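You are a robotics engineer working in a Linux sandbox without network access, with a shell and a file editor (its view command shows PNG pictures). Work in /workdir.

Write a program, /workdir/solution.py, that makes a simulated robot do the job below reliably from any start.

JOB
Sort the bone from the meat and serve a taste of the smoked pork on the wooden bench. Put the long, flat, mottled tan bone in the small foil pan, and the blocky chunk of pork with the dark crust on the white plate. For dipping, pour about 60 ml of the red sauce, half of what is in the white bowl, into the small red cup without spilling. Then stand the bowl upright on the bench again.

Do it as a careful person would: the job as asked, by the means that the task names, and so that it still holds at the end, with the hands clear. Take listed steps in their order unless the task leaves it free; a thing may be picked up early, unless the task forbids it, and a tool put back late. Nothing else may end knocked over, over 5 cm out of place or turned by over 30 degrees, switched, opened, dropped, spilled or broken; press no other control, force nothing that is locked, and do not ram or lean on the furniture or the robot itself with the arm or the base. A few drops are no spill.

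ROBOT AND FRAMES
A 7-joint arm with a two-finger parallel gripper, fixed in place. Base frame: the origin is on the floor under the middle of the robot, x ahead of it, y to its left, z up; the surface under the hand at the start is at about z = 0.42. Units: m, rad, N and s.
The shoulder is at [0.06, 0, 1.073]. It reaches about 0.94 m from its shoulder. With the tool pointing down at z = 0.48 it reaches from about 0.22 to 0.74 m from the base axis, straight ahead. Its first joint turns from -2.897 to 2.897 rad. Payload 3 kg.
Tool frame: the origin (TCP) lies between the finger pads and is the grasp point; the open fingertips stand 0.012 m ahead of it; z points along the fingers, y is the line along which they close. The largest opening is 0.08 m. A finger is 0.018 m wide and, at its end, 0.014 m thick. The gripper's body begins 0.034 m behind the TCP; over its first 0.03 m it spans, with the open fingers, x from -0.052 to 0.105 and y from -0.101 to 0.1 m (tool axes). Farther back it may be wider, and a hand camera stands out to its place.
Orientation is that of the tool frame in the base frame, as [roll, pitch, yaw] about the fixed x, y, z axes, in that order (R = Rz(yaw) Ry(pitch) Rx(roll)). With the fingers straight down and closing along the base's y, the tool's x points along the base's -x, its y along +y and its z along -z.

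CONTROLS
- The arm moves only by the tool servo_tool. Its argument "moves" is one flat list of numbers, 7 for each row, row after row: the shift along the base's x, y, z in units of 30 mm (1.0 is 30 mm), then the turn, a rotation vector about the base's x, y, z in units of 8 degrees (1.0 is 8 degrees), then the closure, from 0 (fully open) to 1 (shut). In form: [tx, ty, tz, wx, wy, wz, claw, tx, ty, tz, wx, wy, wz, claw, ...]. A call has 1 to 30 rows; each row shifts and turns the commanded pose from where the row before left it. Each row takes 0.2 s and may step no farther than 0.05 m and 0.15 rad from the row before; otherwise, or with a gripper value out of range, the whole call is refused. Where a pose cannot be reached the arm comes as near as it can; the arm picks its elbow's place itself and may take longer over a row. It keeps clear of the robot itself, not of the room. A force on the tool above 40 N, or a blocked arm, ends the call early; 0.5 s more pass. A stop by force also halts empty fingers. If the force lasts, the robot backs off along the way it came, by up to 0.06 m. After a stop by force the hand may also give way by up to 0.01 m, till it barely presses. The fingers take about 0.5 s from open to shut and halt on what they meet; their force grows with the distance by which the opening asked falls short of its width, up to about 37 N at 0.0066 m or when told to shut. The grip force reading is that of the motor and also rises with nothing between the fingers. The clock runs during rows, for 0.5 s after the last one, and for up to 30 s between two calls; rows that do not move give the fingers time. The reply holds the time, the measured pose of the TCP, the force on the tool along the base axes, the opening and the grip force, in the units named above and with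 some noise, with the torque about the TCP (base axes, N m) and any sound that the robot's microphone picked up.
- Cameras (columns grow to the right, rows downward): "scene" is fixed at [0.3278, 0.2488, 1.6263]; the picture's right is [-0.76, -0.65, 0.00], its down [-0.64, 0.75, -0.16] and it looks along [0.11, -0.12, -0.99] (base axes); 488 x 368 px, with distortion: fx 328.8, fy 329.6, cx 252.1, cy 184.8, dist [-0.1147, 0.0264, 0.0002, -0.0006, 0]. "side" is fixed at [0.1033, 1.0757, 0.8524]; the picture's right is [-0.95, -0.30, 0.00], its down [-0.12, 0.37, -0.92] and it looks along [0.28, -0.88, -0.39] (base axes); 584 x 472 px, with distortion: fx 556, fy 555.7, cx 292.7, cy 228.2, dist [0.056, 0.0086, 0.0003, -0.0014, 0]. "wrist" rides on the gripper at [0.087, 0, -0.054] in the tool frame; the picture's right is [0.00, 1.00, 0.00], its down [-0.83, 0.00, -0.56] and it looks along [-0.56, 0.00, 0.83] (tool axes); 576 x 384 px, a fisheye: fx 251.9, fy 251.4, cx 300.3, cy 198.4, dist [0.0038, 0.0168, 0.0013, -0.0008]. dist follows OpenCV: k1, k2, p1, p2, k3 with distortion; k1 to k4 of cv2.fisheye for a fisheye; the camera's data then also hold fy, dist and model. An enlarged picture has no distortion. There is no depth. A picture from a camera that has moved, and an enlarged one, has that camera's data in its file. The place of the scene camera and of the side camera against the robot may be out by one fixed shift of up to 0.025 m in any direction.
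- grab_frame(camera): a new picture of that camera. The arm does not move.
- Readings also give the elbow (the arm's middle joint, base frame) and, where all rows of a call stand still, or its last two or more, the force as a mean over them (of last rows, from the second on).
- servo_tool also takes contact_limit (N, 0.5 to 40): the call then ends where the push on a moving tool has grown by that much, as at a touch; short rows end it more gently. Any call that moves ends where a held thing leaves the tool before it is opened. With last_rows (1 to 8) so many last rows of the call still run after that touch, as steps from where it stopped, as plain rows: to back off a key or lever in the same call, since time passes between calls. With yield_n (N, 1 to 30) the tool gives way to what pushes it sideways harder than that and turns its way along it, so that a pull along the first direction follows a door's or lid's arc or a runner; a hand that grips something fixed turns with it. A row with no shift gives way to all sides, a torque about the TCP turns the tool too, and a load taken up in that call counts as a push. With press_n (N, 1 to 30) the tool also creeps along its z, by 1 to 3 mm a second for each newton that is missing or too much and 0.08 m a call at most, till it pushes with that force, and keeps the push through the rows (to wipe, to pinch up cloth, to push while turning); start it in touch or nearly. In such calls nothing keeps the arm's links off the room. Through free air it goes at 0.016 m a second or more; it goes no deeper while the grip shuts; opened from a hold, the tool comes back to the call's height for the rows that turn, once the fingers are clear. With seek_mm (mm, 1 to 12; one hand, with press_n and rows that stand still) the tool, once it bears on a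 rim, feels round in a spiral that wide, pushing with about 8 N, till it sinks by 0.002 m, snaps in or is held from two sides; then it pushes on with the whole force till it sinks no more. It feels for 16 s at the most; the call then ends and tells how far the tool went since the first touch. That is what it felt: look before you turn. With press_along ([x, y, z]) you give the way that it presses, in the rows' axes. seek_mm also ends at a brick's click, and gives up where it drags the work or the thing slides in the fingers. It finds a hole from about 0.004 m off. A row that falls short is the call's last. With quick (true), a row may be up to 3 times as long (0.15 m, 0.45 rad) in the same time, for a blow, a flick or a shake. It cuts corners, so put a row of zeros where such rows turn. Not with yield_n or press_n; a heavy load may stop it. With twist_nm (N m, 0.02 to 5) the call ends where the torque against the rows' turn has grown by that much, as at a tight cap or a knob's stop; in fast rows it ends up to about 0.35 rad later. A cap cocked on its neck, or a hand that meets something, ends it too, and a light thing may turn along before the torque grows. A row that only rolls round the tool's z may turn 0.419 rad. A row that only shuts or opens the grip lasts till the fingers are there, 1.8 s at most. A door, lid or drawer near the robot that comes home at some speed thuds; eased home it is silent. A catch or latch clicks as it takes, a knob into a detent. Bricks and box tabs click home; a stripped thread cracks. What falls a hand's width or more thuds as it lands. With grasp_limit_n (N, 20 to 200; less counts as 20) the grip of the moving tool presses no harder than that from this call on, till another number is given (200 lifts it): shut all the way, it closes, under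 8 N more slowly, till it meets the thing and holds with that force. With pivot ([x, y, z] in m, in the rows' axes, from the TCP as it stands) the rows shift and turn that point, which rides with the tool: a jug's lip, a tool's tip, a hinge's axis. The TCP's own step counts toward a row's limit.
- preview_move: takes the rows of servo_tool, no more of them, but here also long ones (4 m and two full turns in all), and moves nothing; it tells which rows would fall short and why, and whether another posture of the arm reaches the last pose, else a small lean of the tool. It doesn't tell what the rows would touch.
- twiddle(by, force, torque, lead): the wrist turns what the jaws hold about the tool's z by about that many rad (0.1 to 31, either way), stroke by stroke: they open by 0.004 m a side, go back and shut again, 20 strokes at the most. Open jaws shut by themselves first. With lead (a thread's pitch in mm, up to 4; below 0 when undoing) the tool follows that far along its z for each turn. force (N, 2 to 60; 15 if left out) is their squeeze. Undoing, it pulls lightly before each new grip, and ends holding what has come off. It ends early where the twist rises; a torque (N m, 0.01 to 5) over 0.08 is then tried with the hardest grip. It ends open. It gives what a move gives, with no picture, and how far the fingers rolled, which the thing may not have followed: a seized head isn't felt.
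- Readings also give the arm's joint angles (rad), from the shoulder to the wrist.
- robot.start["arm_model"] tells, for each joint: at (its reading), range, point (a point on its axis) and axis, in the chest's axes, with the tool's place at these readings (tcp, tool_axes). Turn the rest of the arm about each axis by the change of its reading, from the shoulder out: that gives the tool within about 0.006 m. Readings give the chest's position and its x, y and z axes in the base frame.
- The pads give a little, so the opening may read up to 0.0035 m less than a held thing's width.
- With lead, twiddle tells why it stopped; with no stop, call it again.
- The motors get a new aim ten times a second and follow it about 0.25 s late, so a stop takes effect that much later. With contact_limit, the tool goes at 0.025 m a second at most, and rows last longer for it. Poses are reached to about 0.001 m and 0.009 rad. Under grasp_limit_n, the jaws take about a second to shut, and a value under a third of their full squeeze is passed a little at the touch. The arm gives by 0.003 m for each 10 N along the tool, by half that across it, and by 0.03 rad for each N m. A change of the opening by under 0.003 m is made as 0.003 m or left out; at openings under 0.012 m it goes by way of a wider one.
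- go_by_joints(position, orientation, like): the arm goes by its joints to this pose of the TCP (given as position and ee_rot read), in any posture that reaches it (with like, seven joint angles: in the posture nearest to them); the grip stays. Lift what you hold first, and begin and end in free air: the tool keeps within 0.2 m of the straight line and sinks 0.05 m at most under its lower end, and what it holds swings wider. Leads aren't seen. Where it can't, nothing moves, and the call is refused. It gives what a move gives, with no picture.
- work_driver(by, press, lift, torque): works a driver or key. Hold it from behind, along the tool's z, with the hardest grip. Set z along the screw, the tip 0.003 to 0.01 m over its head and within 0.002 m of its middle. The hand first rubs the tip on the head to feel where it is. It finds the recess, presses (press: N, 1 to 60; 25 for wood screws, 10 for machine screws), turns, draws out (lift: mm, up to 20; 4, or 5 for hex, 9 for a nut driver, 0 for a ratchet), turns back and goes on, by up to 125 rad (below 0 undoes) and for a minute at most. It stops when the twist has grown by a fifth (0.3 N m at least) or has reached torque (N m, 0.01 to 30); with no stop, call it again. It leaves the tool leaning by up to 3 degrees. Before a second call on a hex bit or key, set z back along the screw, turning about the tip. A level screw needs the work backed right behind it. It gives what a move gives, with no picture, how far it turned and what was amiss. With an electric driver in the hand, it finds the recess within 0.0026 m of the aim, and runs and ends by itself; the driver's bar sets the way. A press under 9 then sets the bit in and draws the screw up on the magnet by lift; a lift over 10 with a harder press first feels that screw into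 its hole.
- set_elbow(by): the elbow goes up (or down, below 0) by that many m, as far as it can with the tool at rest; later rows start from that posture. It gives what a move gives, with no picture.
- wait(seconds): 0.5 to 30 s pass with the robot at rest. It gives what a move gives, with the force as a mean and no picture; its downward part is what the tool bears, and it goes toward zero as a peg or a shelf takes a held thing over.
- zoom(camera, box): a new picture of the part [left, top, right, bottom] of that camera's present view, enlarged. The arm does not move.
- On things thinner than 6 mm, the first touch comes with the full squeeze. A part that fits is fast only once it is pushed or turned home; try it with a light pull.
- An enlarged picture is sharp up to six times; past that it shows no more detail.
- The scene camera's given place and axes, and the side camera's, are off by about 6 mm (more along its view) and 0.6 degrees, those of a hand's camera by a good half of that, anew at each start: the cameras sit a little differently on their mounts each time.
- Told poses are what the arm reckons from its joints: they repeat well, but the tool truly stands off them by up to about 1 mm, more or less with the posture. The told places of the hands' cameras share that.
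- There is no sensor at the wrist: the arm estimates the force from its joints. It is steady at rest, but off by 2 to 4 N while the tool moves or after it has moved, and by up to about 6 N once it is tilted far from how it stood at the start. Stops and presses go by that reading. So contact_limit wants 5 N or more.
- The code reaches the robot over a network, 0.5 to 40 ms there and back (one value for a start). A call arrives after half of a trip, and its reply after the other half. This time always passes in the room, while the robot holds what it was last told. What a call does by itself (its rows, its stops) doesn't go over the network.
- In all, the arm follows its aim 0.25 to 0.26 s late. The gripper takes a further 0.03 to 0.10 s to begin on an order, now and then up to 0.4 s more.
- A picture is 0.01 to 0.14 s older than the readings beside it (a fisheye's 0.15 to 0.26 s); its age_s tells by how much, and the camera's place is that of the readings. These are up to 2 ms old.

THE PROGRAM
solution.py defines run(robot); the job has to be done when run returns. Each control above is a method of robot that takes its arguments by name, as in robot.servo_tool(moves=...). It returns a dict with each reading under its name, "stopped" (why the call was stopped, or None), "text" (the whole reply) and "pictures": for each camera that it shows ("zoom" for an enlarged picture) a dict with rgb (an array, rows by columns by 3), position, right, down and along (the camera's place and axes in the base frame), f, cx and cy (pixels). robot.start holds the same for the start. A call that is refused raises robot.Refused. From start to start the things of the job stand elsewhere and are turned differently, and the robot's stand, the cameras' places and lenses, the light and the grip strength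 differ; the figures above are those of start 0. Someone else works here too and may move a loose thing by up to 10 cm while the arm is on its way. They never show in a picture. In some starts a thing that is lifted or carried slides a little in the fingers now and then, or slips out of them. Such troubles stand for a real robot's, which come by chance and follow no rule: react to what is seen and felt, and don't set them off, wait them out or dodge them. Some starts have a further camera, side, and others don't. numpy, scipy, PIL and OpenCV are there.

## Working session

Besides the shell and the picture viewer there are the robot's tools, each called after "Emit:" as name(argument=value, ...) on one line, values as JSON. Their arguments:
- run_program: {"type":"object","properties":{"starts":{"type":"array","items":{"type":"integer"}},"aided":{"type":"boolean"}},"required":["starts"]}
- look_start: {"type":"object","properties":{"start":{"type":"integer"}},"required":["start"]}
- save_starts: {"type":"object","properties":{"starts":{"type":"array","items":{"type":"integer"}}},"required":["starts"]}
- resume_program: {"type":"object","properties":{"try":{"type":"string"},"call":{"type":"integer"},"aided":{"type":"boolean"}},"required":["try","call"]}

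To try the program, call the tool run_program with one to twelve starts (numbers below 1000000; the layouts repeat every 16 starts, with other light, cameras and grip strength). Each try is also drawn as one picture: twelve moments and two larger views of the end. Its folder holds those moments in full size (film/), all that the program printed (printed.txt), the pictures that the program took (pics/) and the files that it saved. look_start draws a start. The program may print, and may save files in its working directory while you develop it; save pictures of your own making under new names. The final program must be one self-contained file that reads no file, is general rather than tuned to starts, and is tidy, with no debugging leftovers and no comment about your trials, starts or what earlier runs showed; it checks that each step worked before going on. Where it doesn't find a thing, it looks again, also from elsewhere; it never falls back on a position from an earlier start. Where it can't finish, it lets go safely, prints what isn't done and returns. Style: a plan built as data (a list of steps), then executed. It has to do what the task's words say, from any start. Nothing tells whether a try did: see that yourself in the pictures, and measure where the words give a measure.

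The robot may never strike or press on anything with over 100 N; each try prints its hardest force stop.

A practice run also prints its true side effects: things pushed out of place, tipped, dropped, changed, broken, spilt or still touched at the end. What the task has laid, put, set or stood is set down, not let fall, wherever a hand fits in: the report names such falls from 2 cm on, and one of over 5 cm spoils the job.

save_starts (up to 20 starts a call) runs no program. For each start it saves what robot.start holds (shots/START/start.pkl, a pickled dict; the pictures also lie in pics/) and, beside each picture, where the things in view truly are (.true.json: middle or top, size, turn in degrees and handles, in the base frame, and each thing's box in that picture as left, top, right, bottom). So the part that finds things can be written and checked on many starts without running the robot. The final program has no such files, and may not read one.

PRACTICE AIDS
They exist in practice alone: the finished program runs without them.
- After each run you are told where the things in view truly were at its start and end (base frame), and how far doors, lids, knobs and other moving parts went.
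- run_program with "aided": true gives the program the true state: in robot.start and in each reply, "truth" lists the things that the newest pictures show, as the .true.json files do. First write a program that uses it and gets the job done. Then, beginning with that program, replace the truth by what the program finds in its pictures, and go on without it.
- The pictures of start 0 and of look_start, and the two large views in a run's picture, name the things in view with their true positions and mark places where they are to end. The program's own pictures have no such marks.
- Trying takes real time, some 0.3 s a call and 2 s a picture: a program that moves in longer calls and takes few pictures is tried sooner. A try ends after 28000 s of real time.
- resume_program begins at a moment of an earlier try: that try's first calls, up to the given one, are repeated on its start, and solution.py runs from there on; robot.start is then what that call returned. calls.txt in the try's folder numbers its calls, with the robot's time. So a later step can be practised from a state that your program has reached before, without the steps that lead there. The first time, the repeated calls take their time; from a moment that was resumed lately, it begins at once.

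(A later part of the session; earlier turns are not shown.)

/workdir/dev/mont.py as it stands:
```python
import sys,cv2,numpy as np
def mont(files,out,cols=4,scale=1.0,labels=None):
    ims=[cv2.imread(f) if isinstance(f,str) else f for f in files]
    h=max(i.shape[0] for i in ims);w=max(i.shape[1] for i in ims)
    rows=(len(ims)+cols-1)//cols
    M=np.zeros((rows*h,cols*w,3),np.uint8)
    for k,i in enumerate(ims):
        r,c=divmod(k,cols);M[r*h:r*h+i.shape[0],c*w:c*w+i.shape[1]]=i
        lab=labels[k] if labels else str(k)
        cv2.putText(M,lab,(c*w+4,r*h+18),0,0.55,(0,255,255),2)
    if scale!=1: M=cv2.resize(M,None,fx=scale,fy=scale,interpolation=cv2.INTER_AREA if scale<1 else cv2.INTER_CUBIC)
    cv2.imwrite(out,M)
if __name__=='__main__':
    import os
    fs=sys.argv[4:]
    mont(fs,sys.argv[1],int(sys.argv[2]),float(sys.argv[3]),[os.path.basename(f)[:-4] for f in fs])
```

View /workdir/view/scene.png

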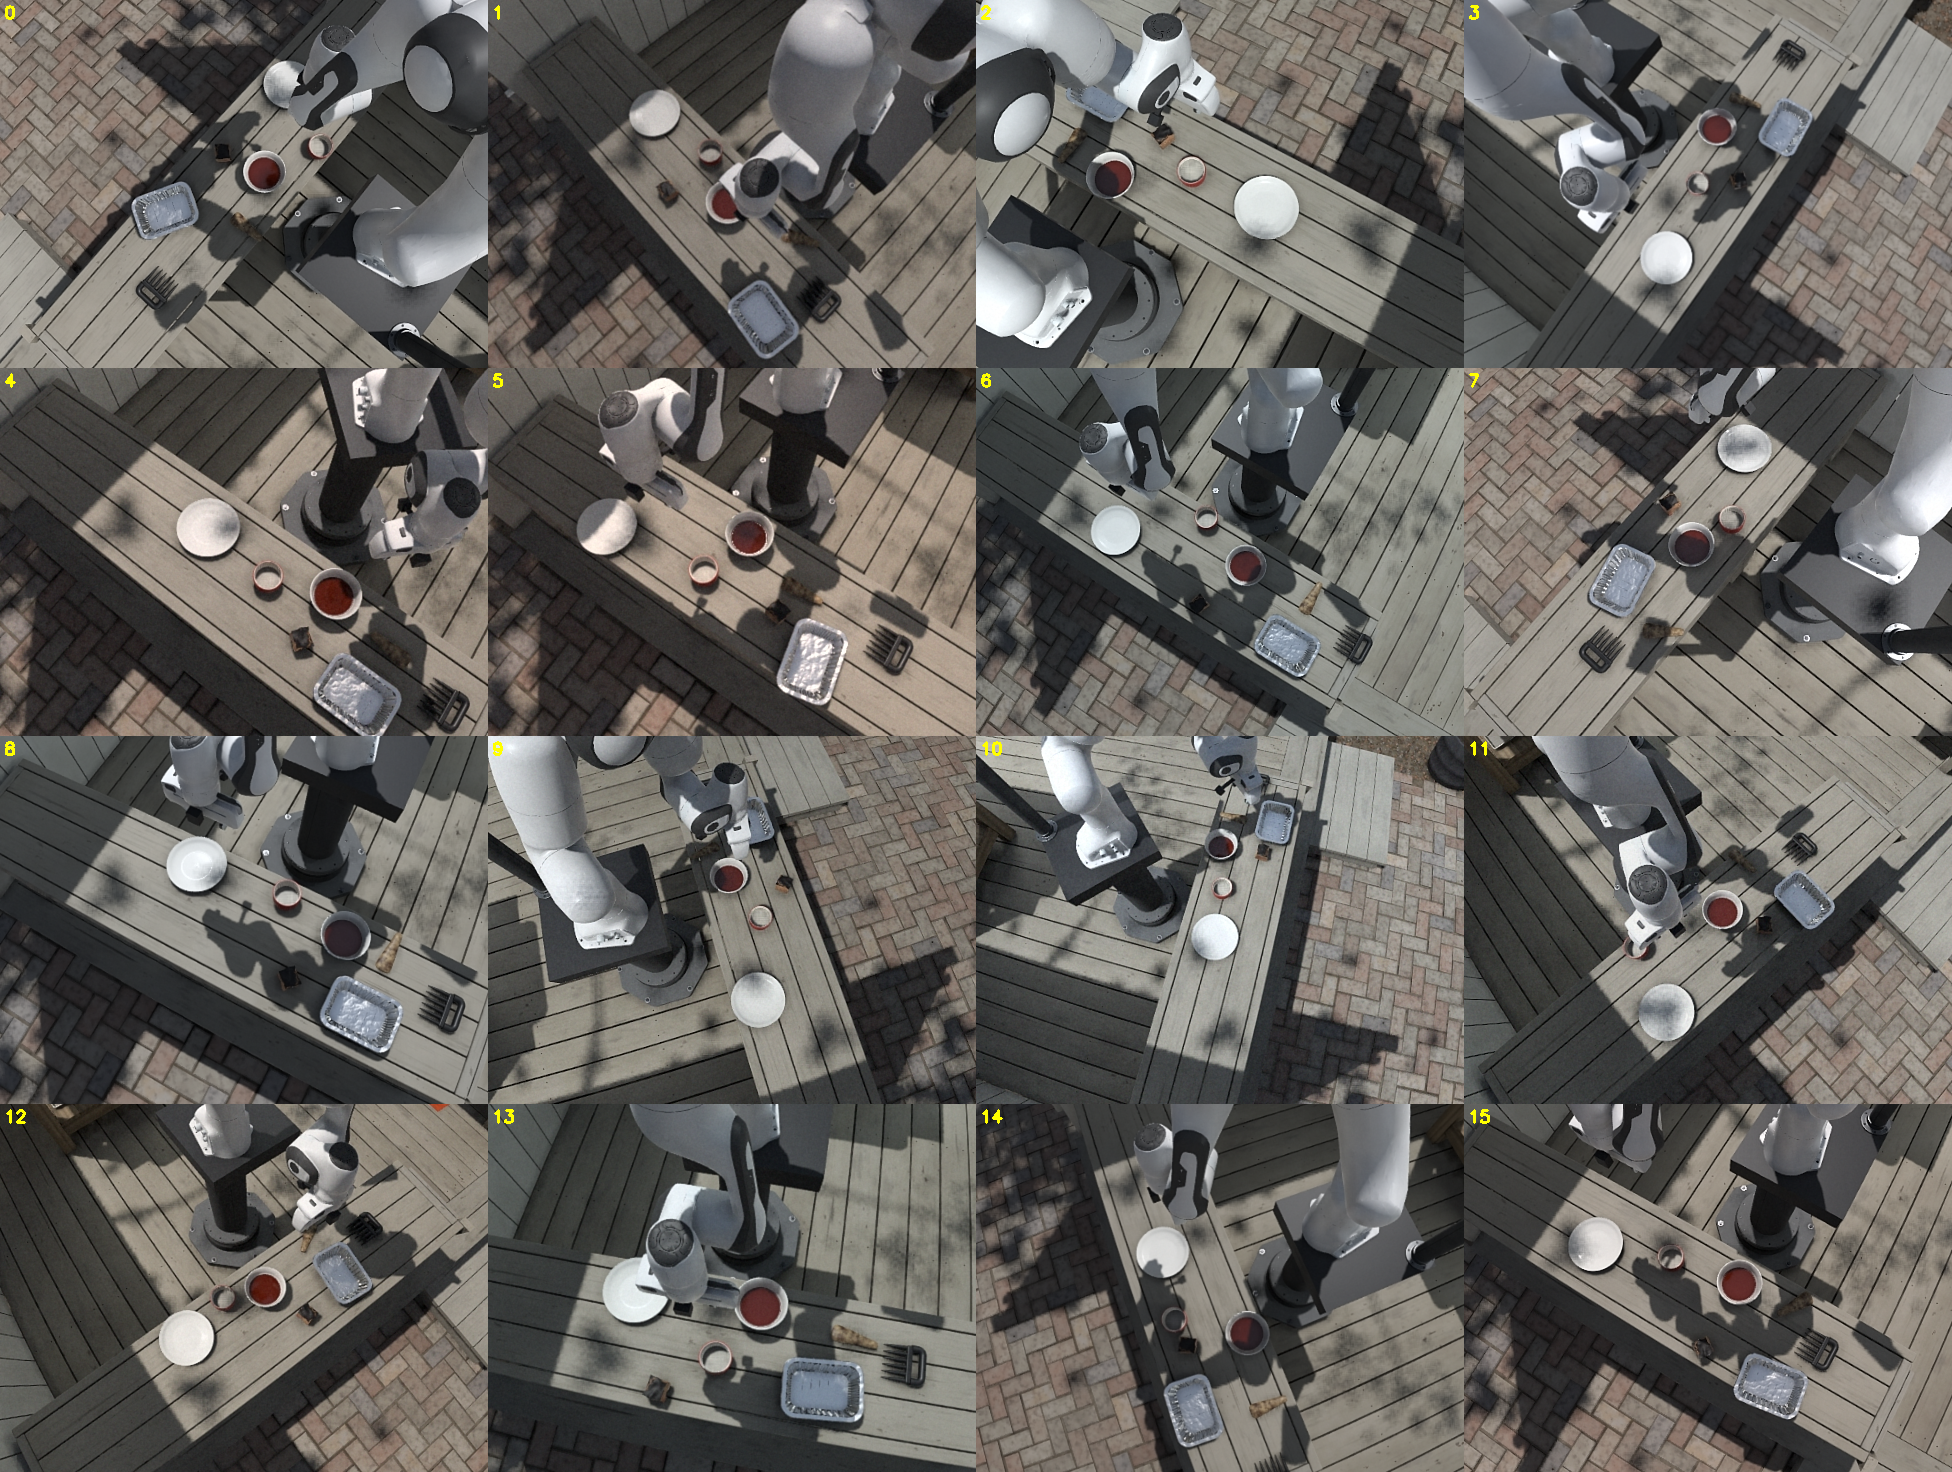

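View /workdir/view/wrist.png

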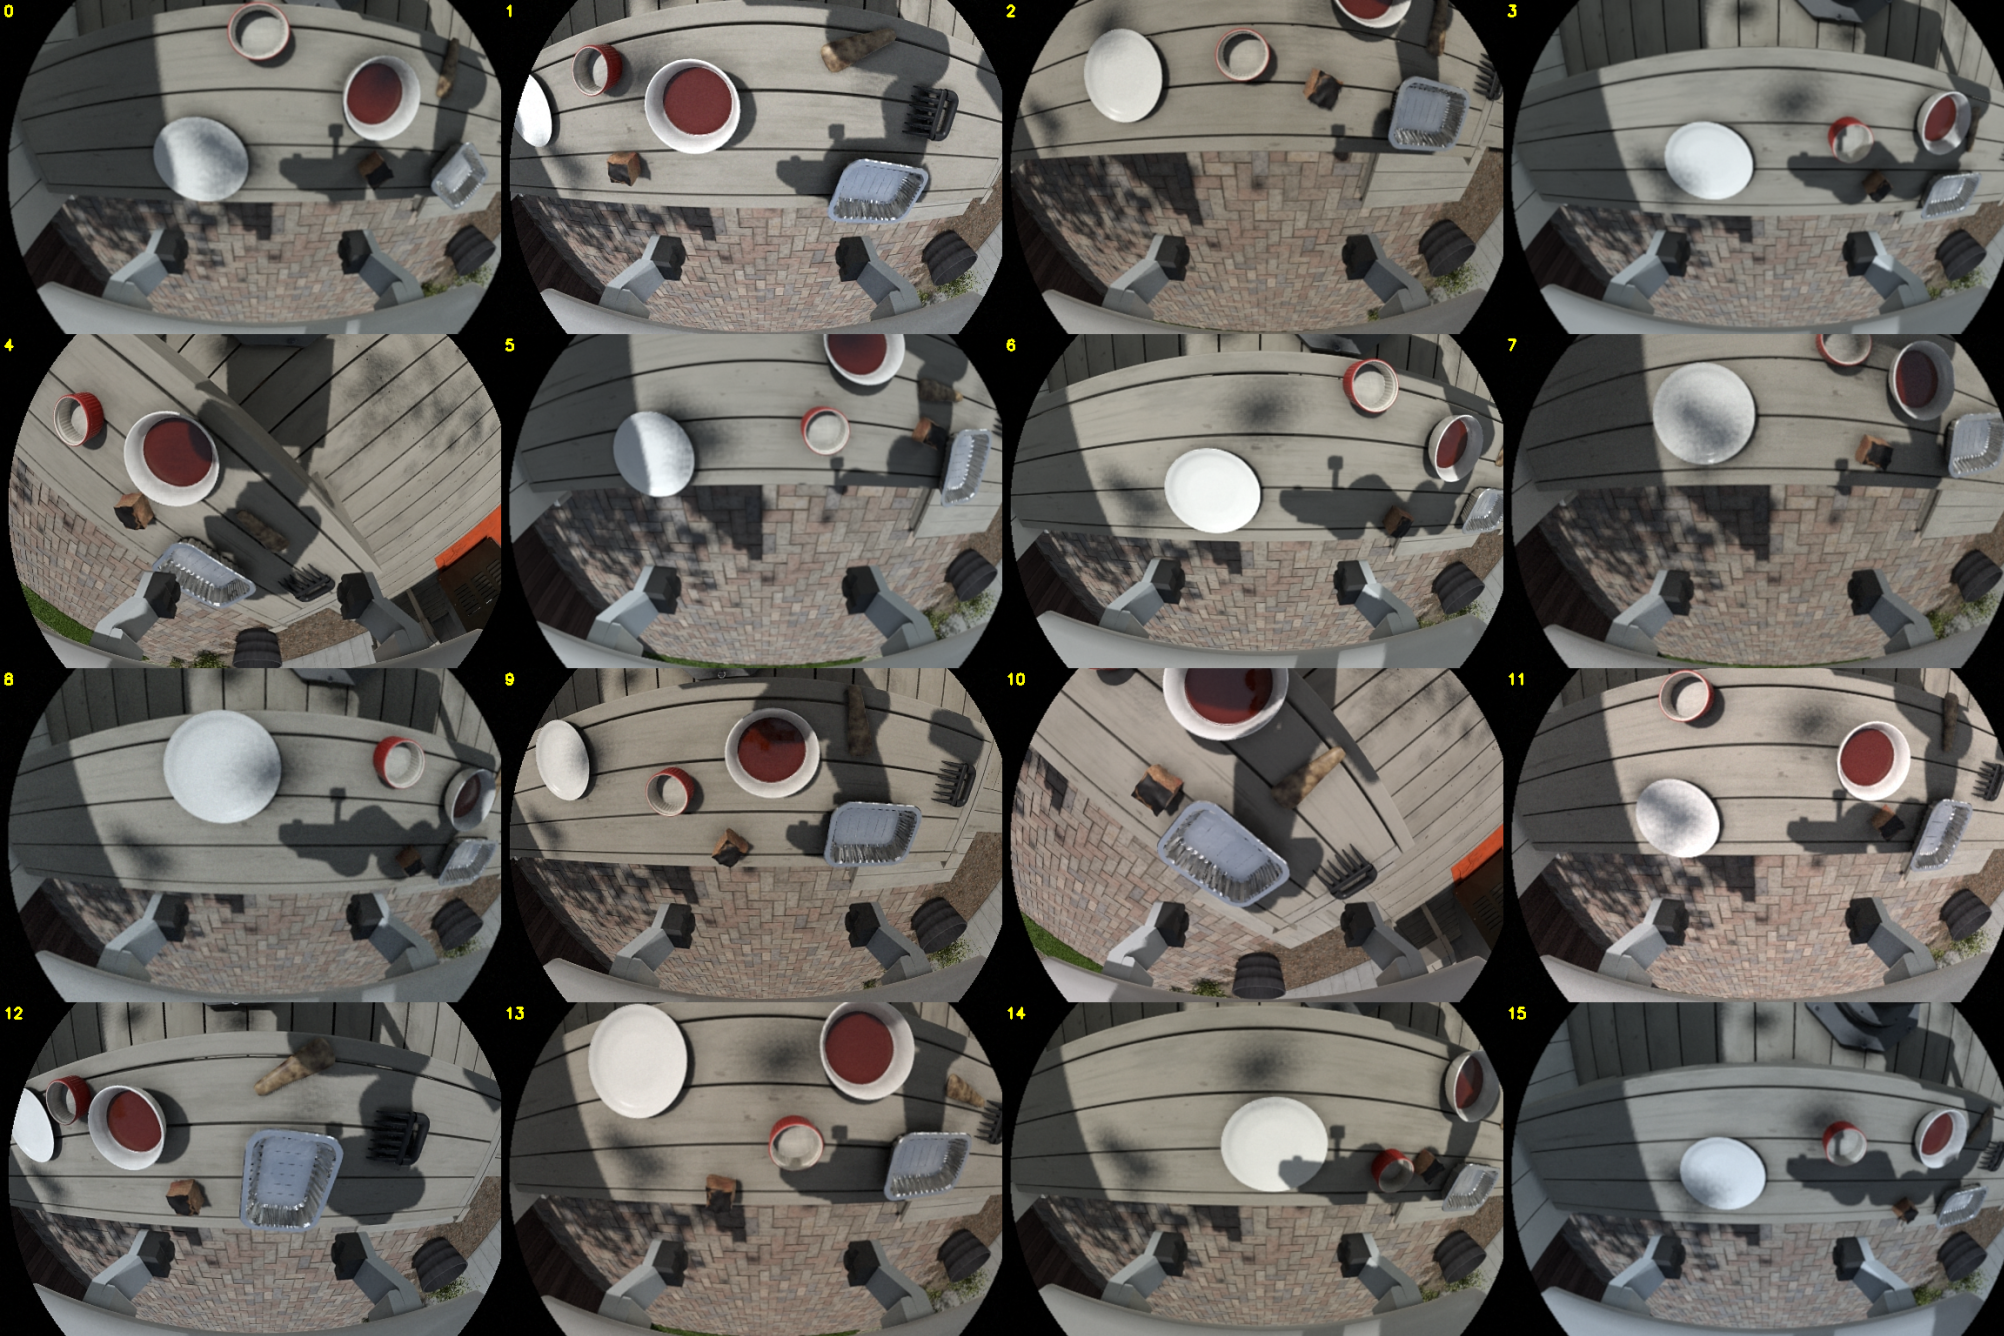

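```bash
cd /workdir; cat > solution.py <<'E'
import numpy as np, pickle, time
from scipy.spatial.transform import Rotation as Rot
def pose(r): return np.array(r['position']), Rot.from_euler('xyz', r['ee_rot'])
def down(yaw): return Rot.from_euler('xyz',[np.pi,0,np.pi+yaw])
class A:
    def __init__(s,robot): s.r=robot; s.last=robot.start; s.claw=0
    def go(s,p,R,step=0.04,turn=0.12,**kw):
        p0,R0=pose(s.last); d=np.array(p)-p0; w=(R*R0.inv()).as_rotvec()
        n=int(max(1,np.ceil(np.linalg.norm(d)/step),np.ceil(np.linalg.norm(w)/turn)))
        row=list(d/n/0.03)+list(w/n/np.radians(8))+[s.claw]
        while n>0:
            k=min(n,30); n-=k
            s.last=s.r.servo_tool(moves=[float(x) for x in row*k],**kw)
        print('go',np.round(p,4),'->',s.last['position'],s.last['t'],s.last['stopped'],list(s.last.get('pictures',{})))
def run(robot):
    a=A(robot)
    print(robot.start['truth'])
    T={t['name']:t for t in robot.start['truth']} if isinstance(robot.start['truth'],list) else None
    a.go([0.45,0,0.75],down(0))
    print(a.last['text']); print(a.last.keys())
    shots=[]
    for n in ['sauce bowl','ramekin','piece of pork','shoulder bone','small foil water pan','side plate']:
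        c=np.array(T[n]['centre'])
        a.go([c[0]-0.03,c[1],0.6],down(0))
        r=robot.grab_frame(camera='wrist'); shots.append((n,r))
        z=robot.zoom(camera='wrist',box=[200,90,400,290]); shots.append((n,z))
    print(r['text'],r.keys()); print(z['text'],{k:v for k,v in z['pictures']['zoom'].items() if k!='rgb'},z['pictures']['zoom']['rgb'].shape)
    print(r['truth'])
    for n in ['sauce bowl','ramekin','piece of pork','shoulder bone']:
        import json
    for box in ([250,165,335,235],[325,155,385,205],[180,175,245,235],[255,235,350,275]):
        z=robot.zoom(camera='side',box=box); shots.append(('side',z))
    z=robot.zoom(camera='scene',box=[120,40,360,260]); shots.append(('scene',z))
    print(robot.preview_move(moves=[10,0,-5,0,0,0,0]))
    pickle.dump(shots,open('shots.pkl','wb'))
E
```

```text
(no output)
```

Emit:
run_program(starts=[0], aided=true)

```text
start 0: the program ran to its end; ended at 16 s after 25 calls; force stops 0; side effects: none; picture: runs/002_start0/film.png
truly, at the start (base frame, m): shoulder bone middle [0.347, 0.209, 0.426], turned 2.0 degrees; small foil water pan middle [0.603, 0.352, 0.445], turned -119.0 degrees; piece of pork middle [0.59, 0.064, 0.447], turned -133.0 degrees; side plate middle [0.579, -0.309, 0.43], turned 96.0 degrees; sauce bowl middle [0.428, 0.021, 0.451], turned -75.0 degrees; ramekin middle [0.336, -0.188, 0.443], turned -35.0 degrees; right deck bench top [0.49, 0.15, 0.42], turned -90.0 degrees
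truly, at the end (base frame, m): shoulder bone middle [0.347, 0.209, 0.426], turned 2.0 degrees; small foil water pan middle [0.603, 0.352, 0.445], turned -119.0 degrees; piece of pork middle [0.59, 0.064, 0.447], turned -133.0 degrees; side plate middle [0.579, -0.309, 0.43], turned 96.0 degrees; sauce bowl middle [0.428, 0.021, 0.451], turned -75.0 degrees; ramekin middle [0.336, -0.188, 0.443], turned -35.0 degrees; right deck bench top [0.49, 0.15, 0.42], turned -90.0 degrees
0.4617, -0.3096,  0.6538]), 'right': array([0.0047, 1.    , 0.0036]), 'down': array([ 0.8253, -0.0058,  0.5647]), 'along': array([ 5.647e-01,  3.000e-04, -8.253e-01]), 'f': 643.0, 'cx': 288.8, 'cy': 314.6, 'age_s': 0.238} (576, 576, 3)
[{'name': 'shoulder bone', 'centre': [0.347, 0.209, 0.426], 'size': [0.136, 0.05, 0.014], 'yaw': 2.0, 'tilt': 4, 'foot_top_z': [0.414, 0.438]}, {'name': 'small foil water pan', 'centre': [0.603, 0.352, 0.445], 'size': [0.22, 0.16, 0.05], 'yaw': -119.0, 'tilt': 0, 'foot_top_z': [0.42, 0.47]}, {'name': 'piece of pork', 'centre': [0.59, 0.064, 0.447], 'size': [0.055, 0.055, 0.054], 'yaw': -133.0, 'tilt': 0, 'foot_top_z': [0.42, 0.474]}, {'name': 'side plate', 'centre': [0.579, -0.309, 0.43], 'size': [0.2, 0.197, 0.02], 'yaw': 96.0, 'tilt': 0, 'foot_top_z': [0.42, 0.44]}, {'name': 'sauce bowl', 'centre': [0.428, 0.021, 0.451], 'size': [0.15, 0.146, 0.061], 'yaw': -75.0, 'tilt': 0, 'foot_top_z': [0.42, 0.481]}, {'name': 'ramekin', 'centre': [0.336, -0.188, 0.443], 'size': [0.09, 0.088, 0.046], 'yaw': -35.0, 'tilt': 0, 'foot_top_z': [0.42, 0.466]}, {'name': 'right deck bench', 'top': [0.49, 0.15, 0.42], 'size': [1.0, 0.32], 'yaw': -90.0}]
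{'stopped': None, 'text': 'would fall short: row 1 (row 1: joint 2 at its end (1 is at the shoulder); short by 0.157 m and 0.0 rad; no clear posture reaches the last pose from here)', 'would fall short': 'row 1 (row 1: joint 2 at its end (1 is at the shoulder); short by 0.157 m and 0.0 rad; no clear posture reaches the last pose from here)', 'truth': [{'name': 'shoulder bone', 'centre': [0.347, 0.209, 0.426], 'size': [0.136, 0.05, 0.014], 'yaw': 2.0, 'tilt': 4, 'foot_top_z': [0.414, 0.438]}, {'name': 'small foil water pan', 'centre': [0.603, 0.352, 0.445], 'size': [0.22, 0.16, 0.05], 'yaw': -119.0, 'tilt': 0, 'foot_top_z': [0.42, 0.47]}, {'name': 'piece of pork', 'centre': [0.59, 0.064, 0.447], 'size': [0.055, 0.055, 0.054], 'yaw': -133.0, 'tilt': 0, 'foot_top_z': [0.42, 0.474]}, {'name': 'side plate', 'centre': [0.579, -0.309, 0.43], 'size': [0.2, 0.197, 0.02], 'yaw': 96.0, 'tilt': 0, 'foot_top_z': [0.42, 0.44]}, {'name': 'sauce bowl', 'centre': [0.428, 0.021, 0.451], 'size': [0.15, 0.146, 0.061], 'yaw': -75.0, 'tilt': 0, 'foot_top_z': [0.42, 0.481]}, {'name': 'ramekin', 'centre': [0.336, -0.188, 0.443], 'size': [0.09, 0.088, 0.046], 'yaw': -35.0, 'tilt': 0, 'foot_top_z': [0.42, 0.466]}, {'name': 'right deck bench', 'top': [0.49, 0.15, 0.42], 'size': [1.0, 0.32], 'yaw': -90.0}], 'pictures': {}}
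```

```bash
cd /workdir; ls runs/002_start0 runs/002_start0/*/; cut -c1-400 runs/002_start0/printed.txt | head -70; cat runs/002_start0/calls.txt | cut -c1-200
```

```text
runs/002_start0:
calls.txt
film
film.png
pics
printed.txt
shots.pkl
solution.py

runs/002_start0/film/:
00_0s.png
01_0s.png
02_7s.png
03_7s.png
04_7s.png
05_7s.png
06_15s.png
07_15s.png
08_15s.png
09_15s.png
10_16s.png
11_16s.png

runs/002_start0/pics/:
000_scene.json
000_scene.png
000_side.json
000_side.png
000_wrist.json
000_wrist.png
003_wrist.json
003_wrist.png
004_zoom.json
004_zoom.png
006_wrist.json
006_wrist.png
007_zoom.json
007_zoom.png
010_wrist.json
010_wrist.png
011_zoom.json
011_zoom.png
013_wrist.json
013_wrist.png
014_zoom.json
014_zoom.png
016_wrist.json
016_wrist.png
017_zoom.json
017_zoom.png
020_wrist.json
020_wrist.png
021_zoom.json
021_zoom.png
022_zoom.json
022_zoom.png
023_zoom.json
023_zoom.png
024_zoom.json
024_zoom.png
025_zoom.json
025_zoom.png
026_zoom.json
026_zoom.png
[{'name': 'shoulder bone', 'centre': [0.347, 0.209, 0.426], 'size': [0.136, 0.05, 0.014], 'yaw': 2.0, 'tilt': 4, 'foot_top_z': [0.414, 0.438]}, {'name': 'small foil water pan', 'centre': [0.603, 0.352, 0.445], 'size': [0.22, 0.16, 0.05], 'yaw': -119.0, 'tilt': 0, 'foot_top_z': [0.42, 0.47]}, {'name': 'piece of pork', 'centre': [0.59, 0.064, 0.447], 'size': [0.055, 0.055, 0.054], 'yaw': -133.0, 'ti
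go [0.45 0.   0.75] -> [0.4491, 0.0001, 0.7495] 1.5 None []
t: 1.5
position: [0.4491, 0.0001, 0.7495]
ee_rot: [-3.138, 0.0, 3.138]
force: [-1.9, -1.4, 0.5]
wrist_torque: [0.05, -0.36, -0.08]
finger_gap: 0.0799
finger_force: 0.1
joint angles: [0.04, 0.386, -0.021, 2.695, 0.075, 0.063, -0.051]
elbow: [0.2551, 0.0058, 1.3352]
joints allow a turn about the tool's z of: [2.967, -4.538]
chest position: [0.0, -0.0, 1.073]
chest axes: [[1.0, 0.0, 0.0], [0.0, 1.0, 0.0], [0.0, 0.0, 1.0]]
dict_keys(['stopped', 'text', 't', 'position', 'ee_rot', 'force', 'wrist_torque', 'finger_gap', 'finger_force', 'joint angles', 'elbow', "joints allow a turn about the tool's z of", 'chest position', 'chest axes', 'truth', 'pictures'])
go [0.398 0.021 0.6  ] -> [0.3985, 0.0206, 0.6004] 3.0 None []
go [ 0.306 -0.188  0.6  ] -> [0.3059, -0.1884, 0.6001] 4.7 None []
go [0.56  0.064 0.6  ] -> [0.5597, 0.0639, 0.5988] 7.1 None []
go [0.317 0.209 0.6  ] -> [0.3172, 0.2084, 0.5999] 9.3 None []
go [0.573 0.352 0.6  ] -> [0.5739, 0.3516, 0.6006] 11.5 None []
go [ 0.549 -0.309  0.6  ] -> [0.5481, -0.3096, 0.6004] 15.4 None []
taken dict_keys(['stopped', 'text', 'taken', 'truth', 'pictures'])
2.55 times; it has an f, cx and cy of its own {'position': array([ 0.4617, -0.3096,  0.6538]), 'right': array([0.0047, 1.    , 0.0036]), 'down': array([ 0.8253, -0.0058,  0.5647]), 'along': array([ 5.647e-01,  3.000e-04, -8.253e-01]), 'f': 643.0, 'cx': 288.8, 'cy': 314.6, 'age_s': 0.238} (576, 576, 3)
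[{'name': 'shoulder bone', 'centre': [0.347, 0.209, 0.426], 'size': [0.136, 0.05, 0.014], 'yaw': 2.0, 'tilt': 4, 'foot_top_z': [0.414, 0.438]}, {'name': 'small foil water pan', 'centre': [0.603, 0.352, 0.445], 'size': [0.22, 0.16, 0.05], 'yaw': -119.0, 'tilt': 0, 'foot_top_z': [0.42, 0.47]}, {'name': 'piece of pork', 'centre': [0.59, 0.064, 0.447], 'size': [0.055, 0.055, 0.054], 'yaw': -133.0, 'ti
{'stopped': None, 'text': 'would fall short: row 1 (row 1: joint 2 at its end (1 is at the shoulder); short by 0.157 m and 0.0 rad; no clear posture reaches the last pose from here)', 'would fall short': 'row 1 (row 1: joint 2 at its end (1 is at the shoulder); short by 0.157 m and 0.0 rad; no clear posture reaches the last pose from here)', 'truth': [{'name': 'shoulder bone', 'centre': [0.347, 0.
1 1.5 s servo_tool
2 3.0 s servo_tool
3 3.0 s grab_frame
4 3.0 s zoom
5 4.7 s servo_tool
6 4.7 s grab_frame
7 4.7 s zoom
8 7.1 s servo_tool
9 7.1 s grab_frame
10 7.1 s zoom
11 9.3 s servo_tool
12 9.3 s grab_frame
13 9.4 s zoom
14 11.5 s servo_tool
15 11.5 s grab_frame
16 11.5 s zoom
17 15.4 s servo_tool
18 15.4 s grab_frame
19 15.4 s zoom
20 15.5 s zoom
21 15.5 s zoom
22 15.5 s zoom
23 15.5 s zoom
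24 15.5 s zoom
25 15.5 s preview_move
```

View /workdir/runs/002_start0/film.png

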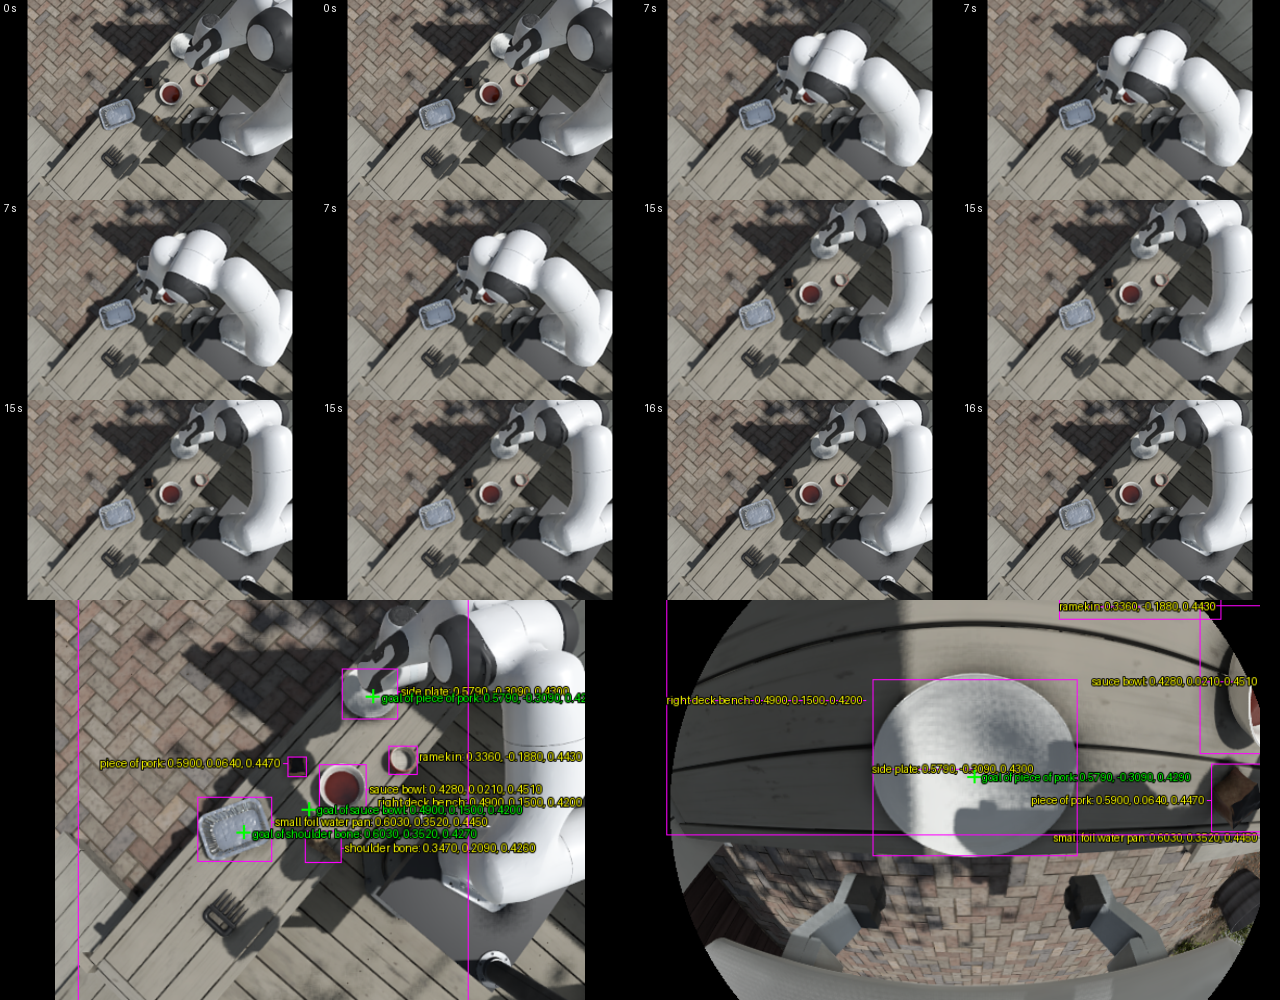

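```bash
cd /workdir; P=runs/002_start0/pics; python3 dev/mont.py view/a.png 3 1 $P/0{03,06,10,13,16,20}_wrist.png; python3 dev/mont.py view/b.png 4 0.85 $P/*_zoom.png
```

```text
(no output)
```

View /workdir/view/a.png

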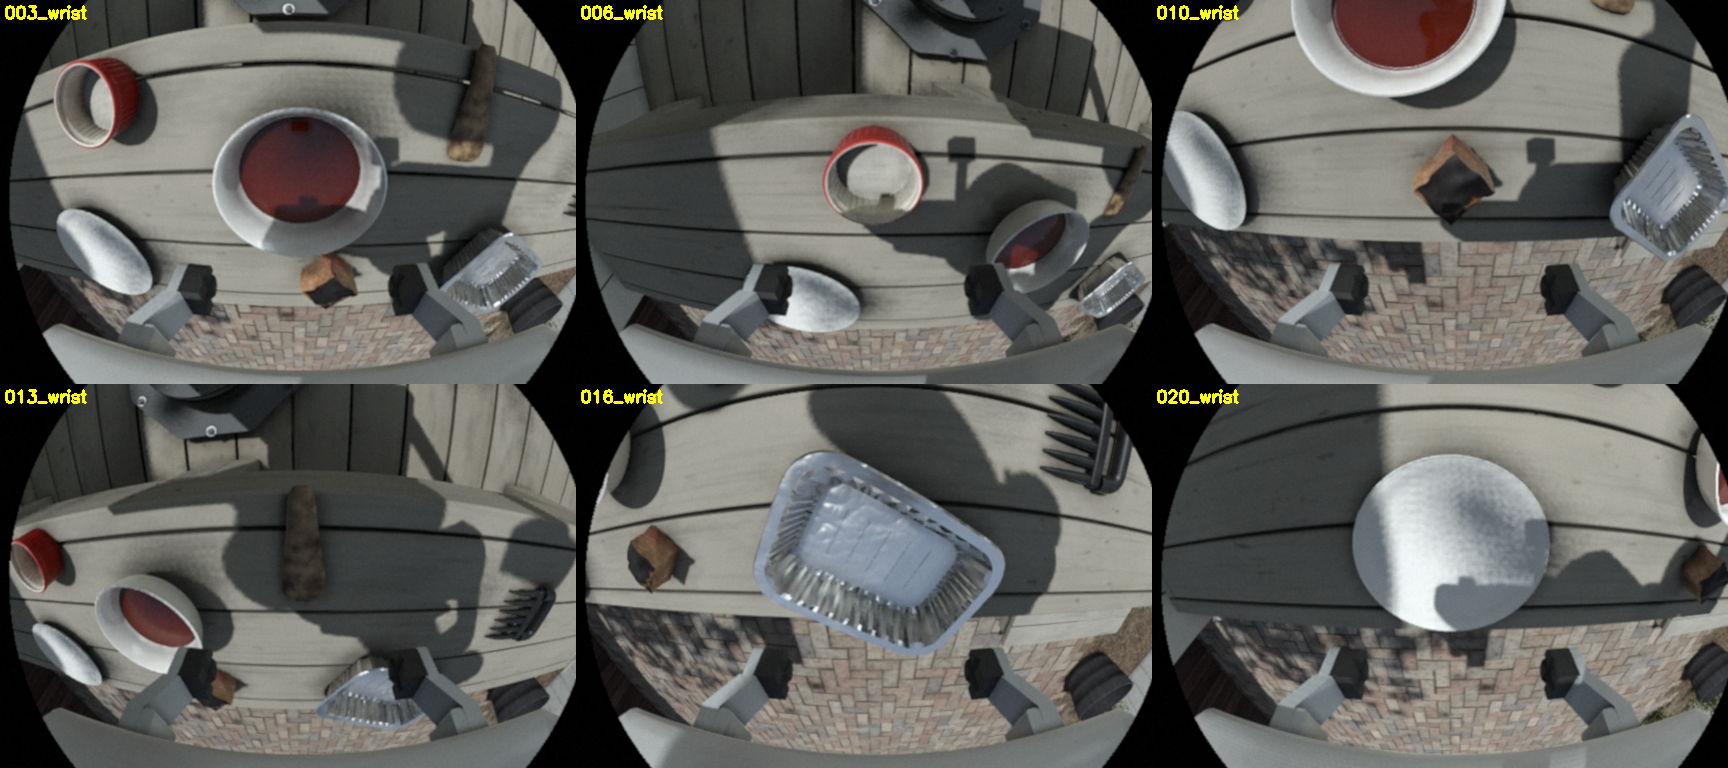

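View /workdir/view/b.png

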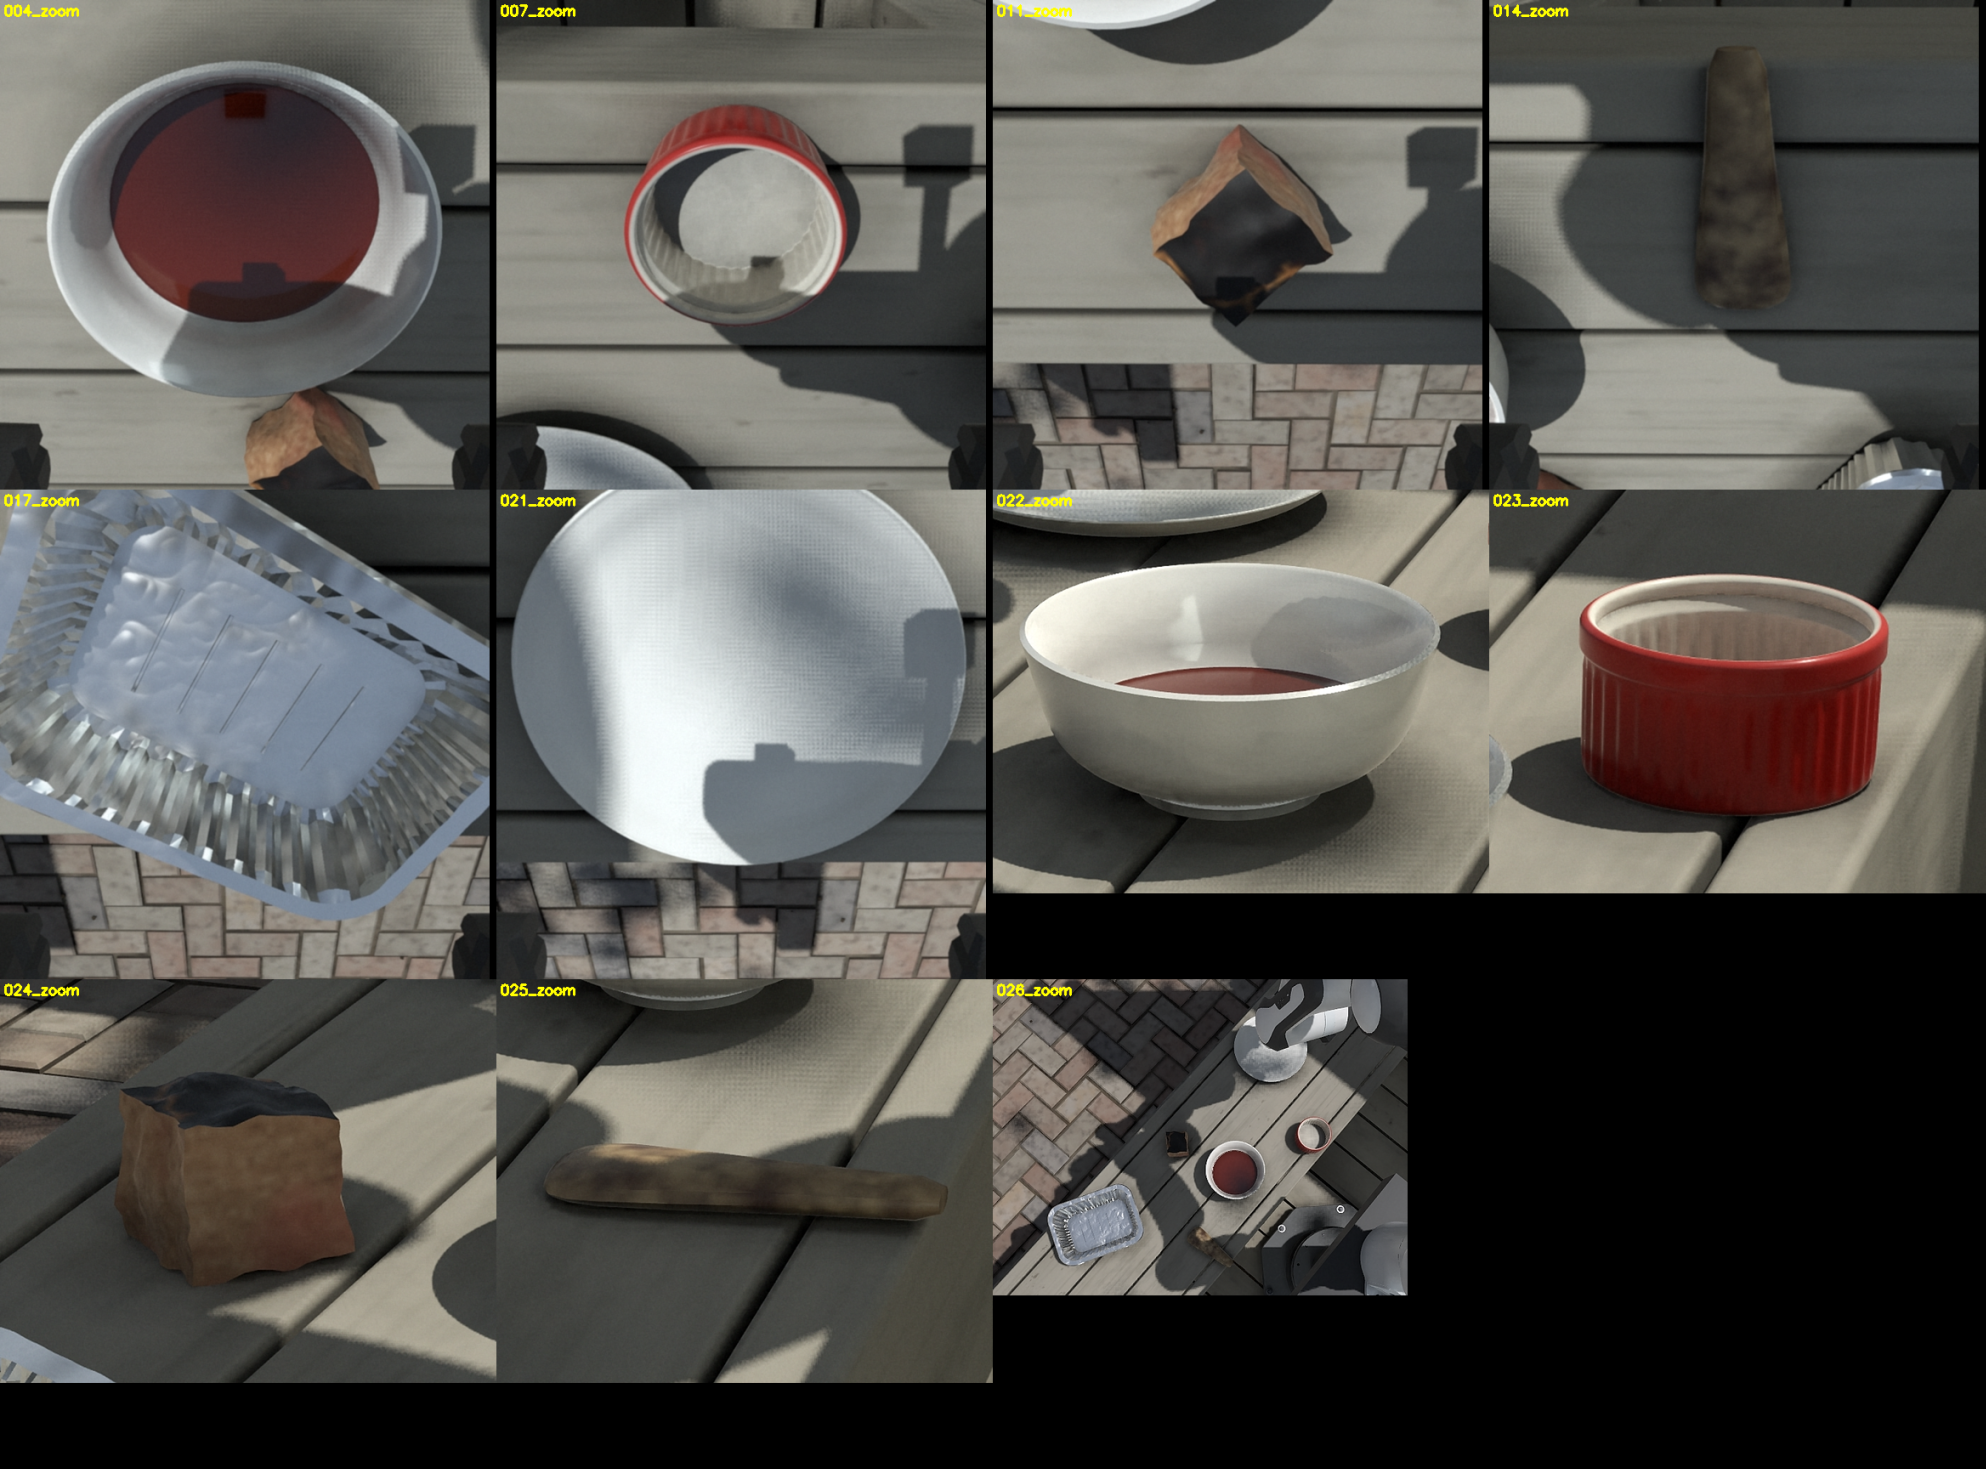

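```bash
cd /workdir; cat > dev/cam.py <<'E'
import numpy as np, cv2, json
def load(path):
    p=json.load(open(path[:-4]+'.json')); p['rgb']=cv2.imread(path)[:,:,::-1].copy()
    for k in('position','right','down','along','dist'):
        if k in p: p[k]=np.array(p[k],float)
    return p
def project(p,X):
    X=np.asarray(X,float); d=X-p['position']
    x,y,z=d@p['right'],d@p['down'],d@p['along']
    m=p.get('model')
    if m=='fisheye':
        r=np.hypot(x,y)+1e-12; t=np.arctan2(r,z); k=p['dist']; t2=t*t
        s=t*(1+t2*(k[0]+t2*(k[1]+t2*(k[2]+t2*k[3]))))/r
        a,b=x*s,y*s
    else:
        a,b=x/z,y/z
        if m=='radial':
            k1,k2,p1,p2,k3=p['dist']; r2=a*a+b*b; g=1+r2*(k1+r2*(k2+r2*k3))
            a,b=a*g+2*p1*a*b+p2*(r2+2*a*a),b*g+p1*(r2+2*b*b)+2*p2*a*b
    return np.stack([p['cx']+p['f']*a,p['cy']+p.get('fy',p['f'])*b],-1)
def ortho(p,c,z,half,res):
    g=np.arange(-half,half,res)
    X,Y=np.meshgrid(c[0]-g,c[1]-g,indexing='ij')
    uv=project(p,np.stack([X,Y,np.full_like(X,z)],-1)).astype(np.float32)
    return cv2.remap(p['rgb'],uv[...,0],uv[...,1],cv2.INTER_CUBIC)
def circ(c,r,z,n=180):
    a=np.linspace(0,2*np.pi,n); return np.stack([c[0]+r*np.cos(a),c[1]+r*np.sin(a),np.full(n,z)],-1)
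E
python3 - <<'E'
import sys;sys.path.insert(0,'dev')
from cam import *; from mont import mont
P='runs/002_start0/pics/'
out=[]
def grid(im,half,res):
    im=im[:,:,::-1].copy(); n=im.shape[0]
    for k in np.arange(-half,half,0.01):
        i=int(round((k+half)/res)); c=(0,255,0) if abs(k)<1e-6 else (255,255,0)
        for j in range(0,n,4): im[i,j]=c; im[j,i]=c
    return im
for f,c,z in [('004',(0.428,0.021),0.481),('007',(0.336,-0.188),0.466),('011',(0.59,0.064),0.472),('014',(0.347,0.209),0.43)]:
    out.append(grid(ortho(load(P+f+'_zoom.png'),c,z,0.09,0.0003),0.09,0.0003))
# side elevation
for f,c in [('022',(0.428,0.021)),('023',(0.336,-0.188))]:
    p=load(P+f+'_zoom.png'); print({k:v for k,v in p.items() if k!='rgb'})
    d=np.array([*c,0])-p['position']; d[2]=0; d/=np.linalg.norm(d); e=np.array([d[1],-d[0],0])
    g=np.arange(-.09,.09,.0003); Z,U=np.meshgrid(0.45-g,g,indexing='ij')
    X=np.array([*c,0])+U[...,None]*e+Z[...,None]*np.array([0,0,1])
    uv=project(p,X).astype(np.float32); out.append(grid(cv2.remap(p['rgb'],uv[...,0],uv[...,1],cv2.INTER_CUBIC),.09,.0003))
mont(out,'view/a.png',3)
E
```

```text
{'position': array([0.1033, 1.0757, 0.8524]), 'right': array([-0.9543, -0.2989,  0.    ]), 'down': array([-0.1166,  0.3722, -0.9208]), 'along': array([ 0.2752, -0.8787, -0.3901]), 'f': 3772.3, 'cx': 293.3, 'cy': 428.7, 'age_s': 0.095}
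{'position': array([0.1033, 1.0757, 0.8524]), 'right': array([-0.9543, -0.2989,  0.    ]), 'down': array([-0.1166,  0.3722, -0.9208]), 'along': array([ 0.2752, -0.8787, -0.3901]), 'f': 5281.2, 'cx': -299.4, 'cy': 695.1, 'age_s': 0.048}
```

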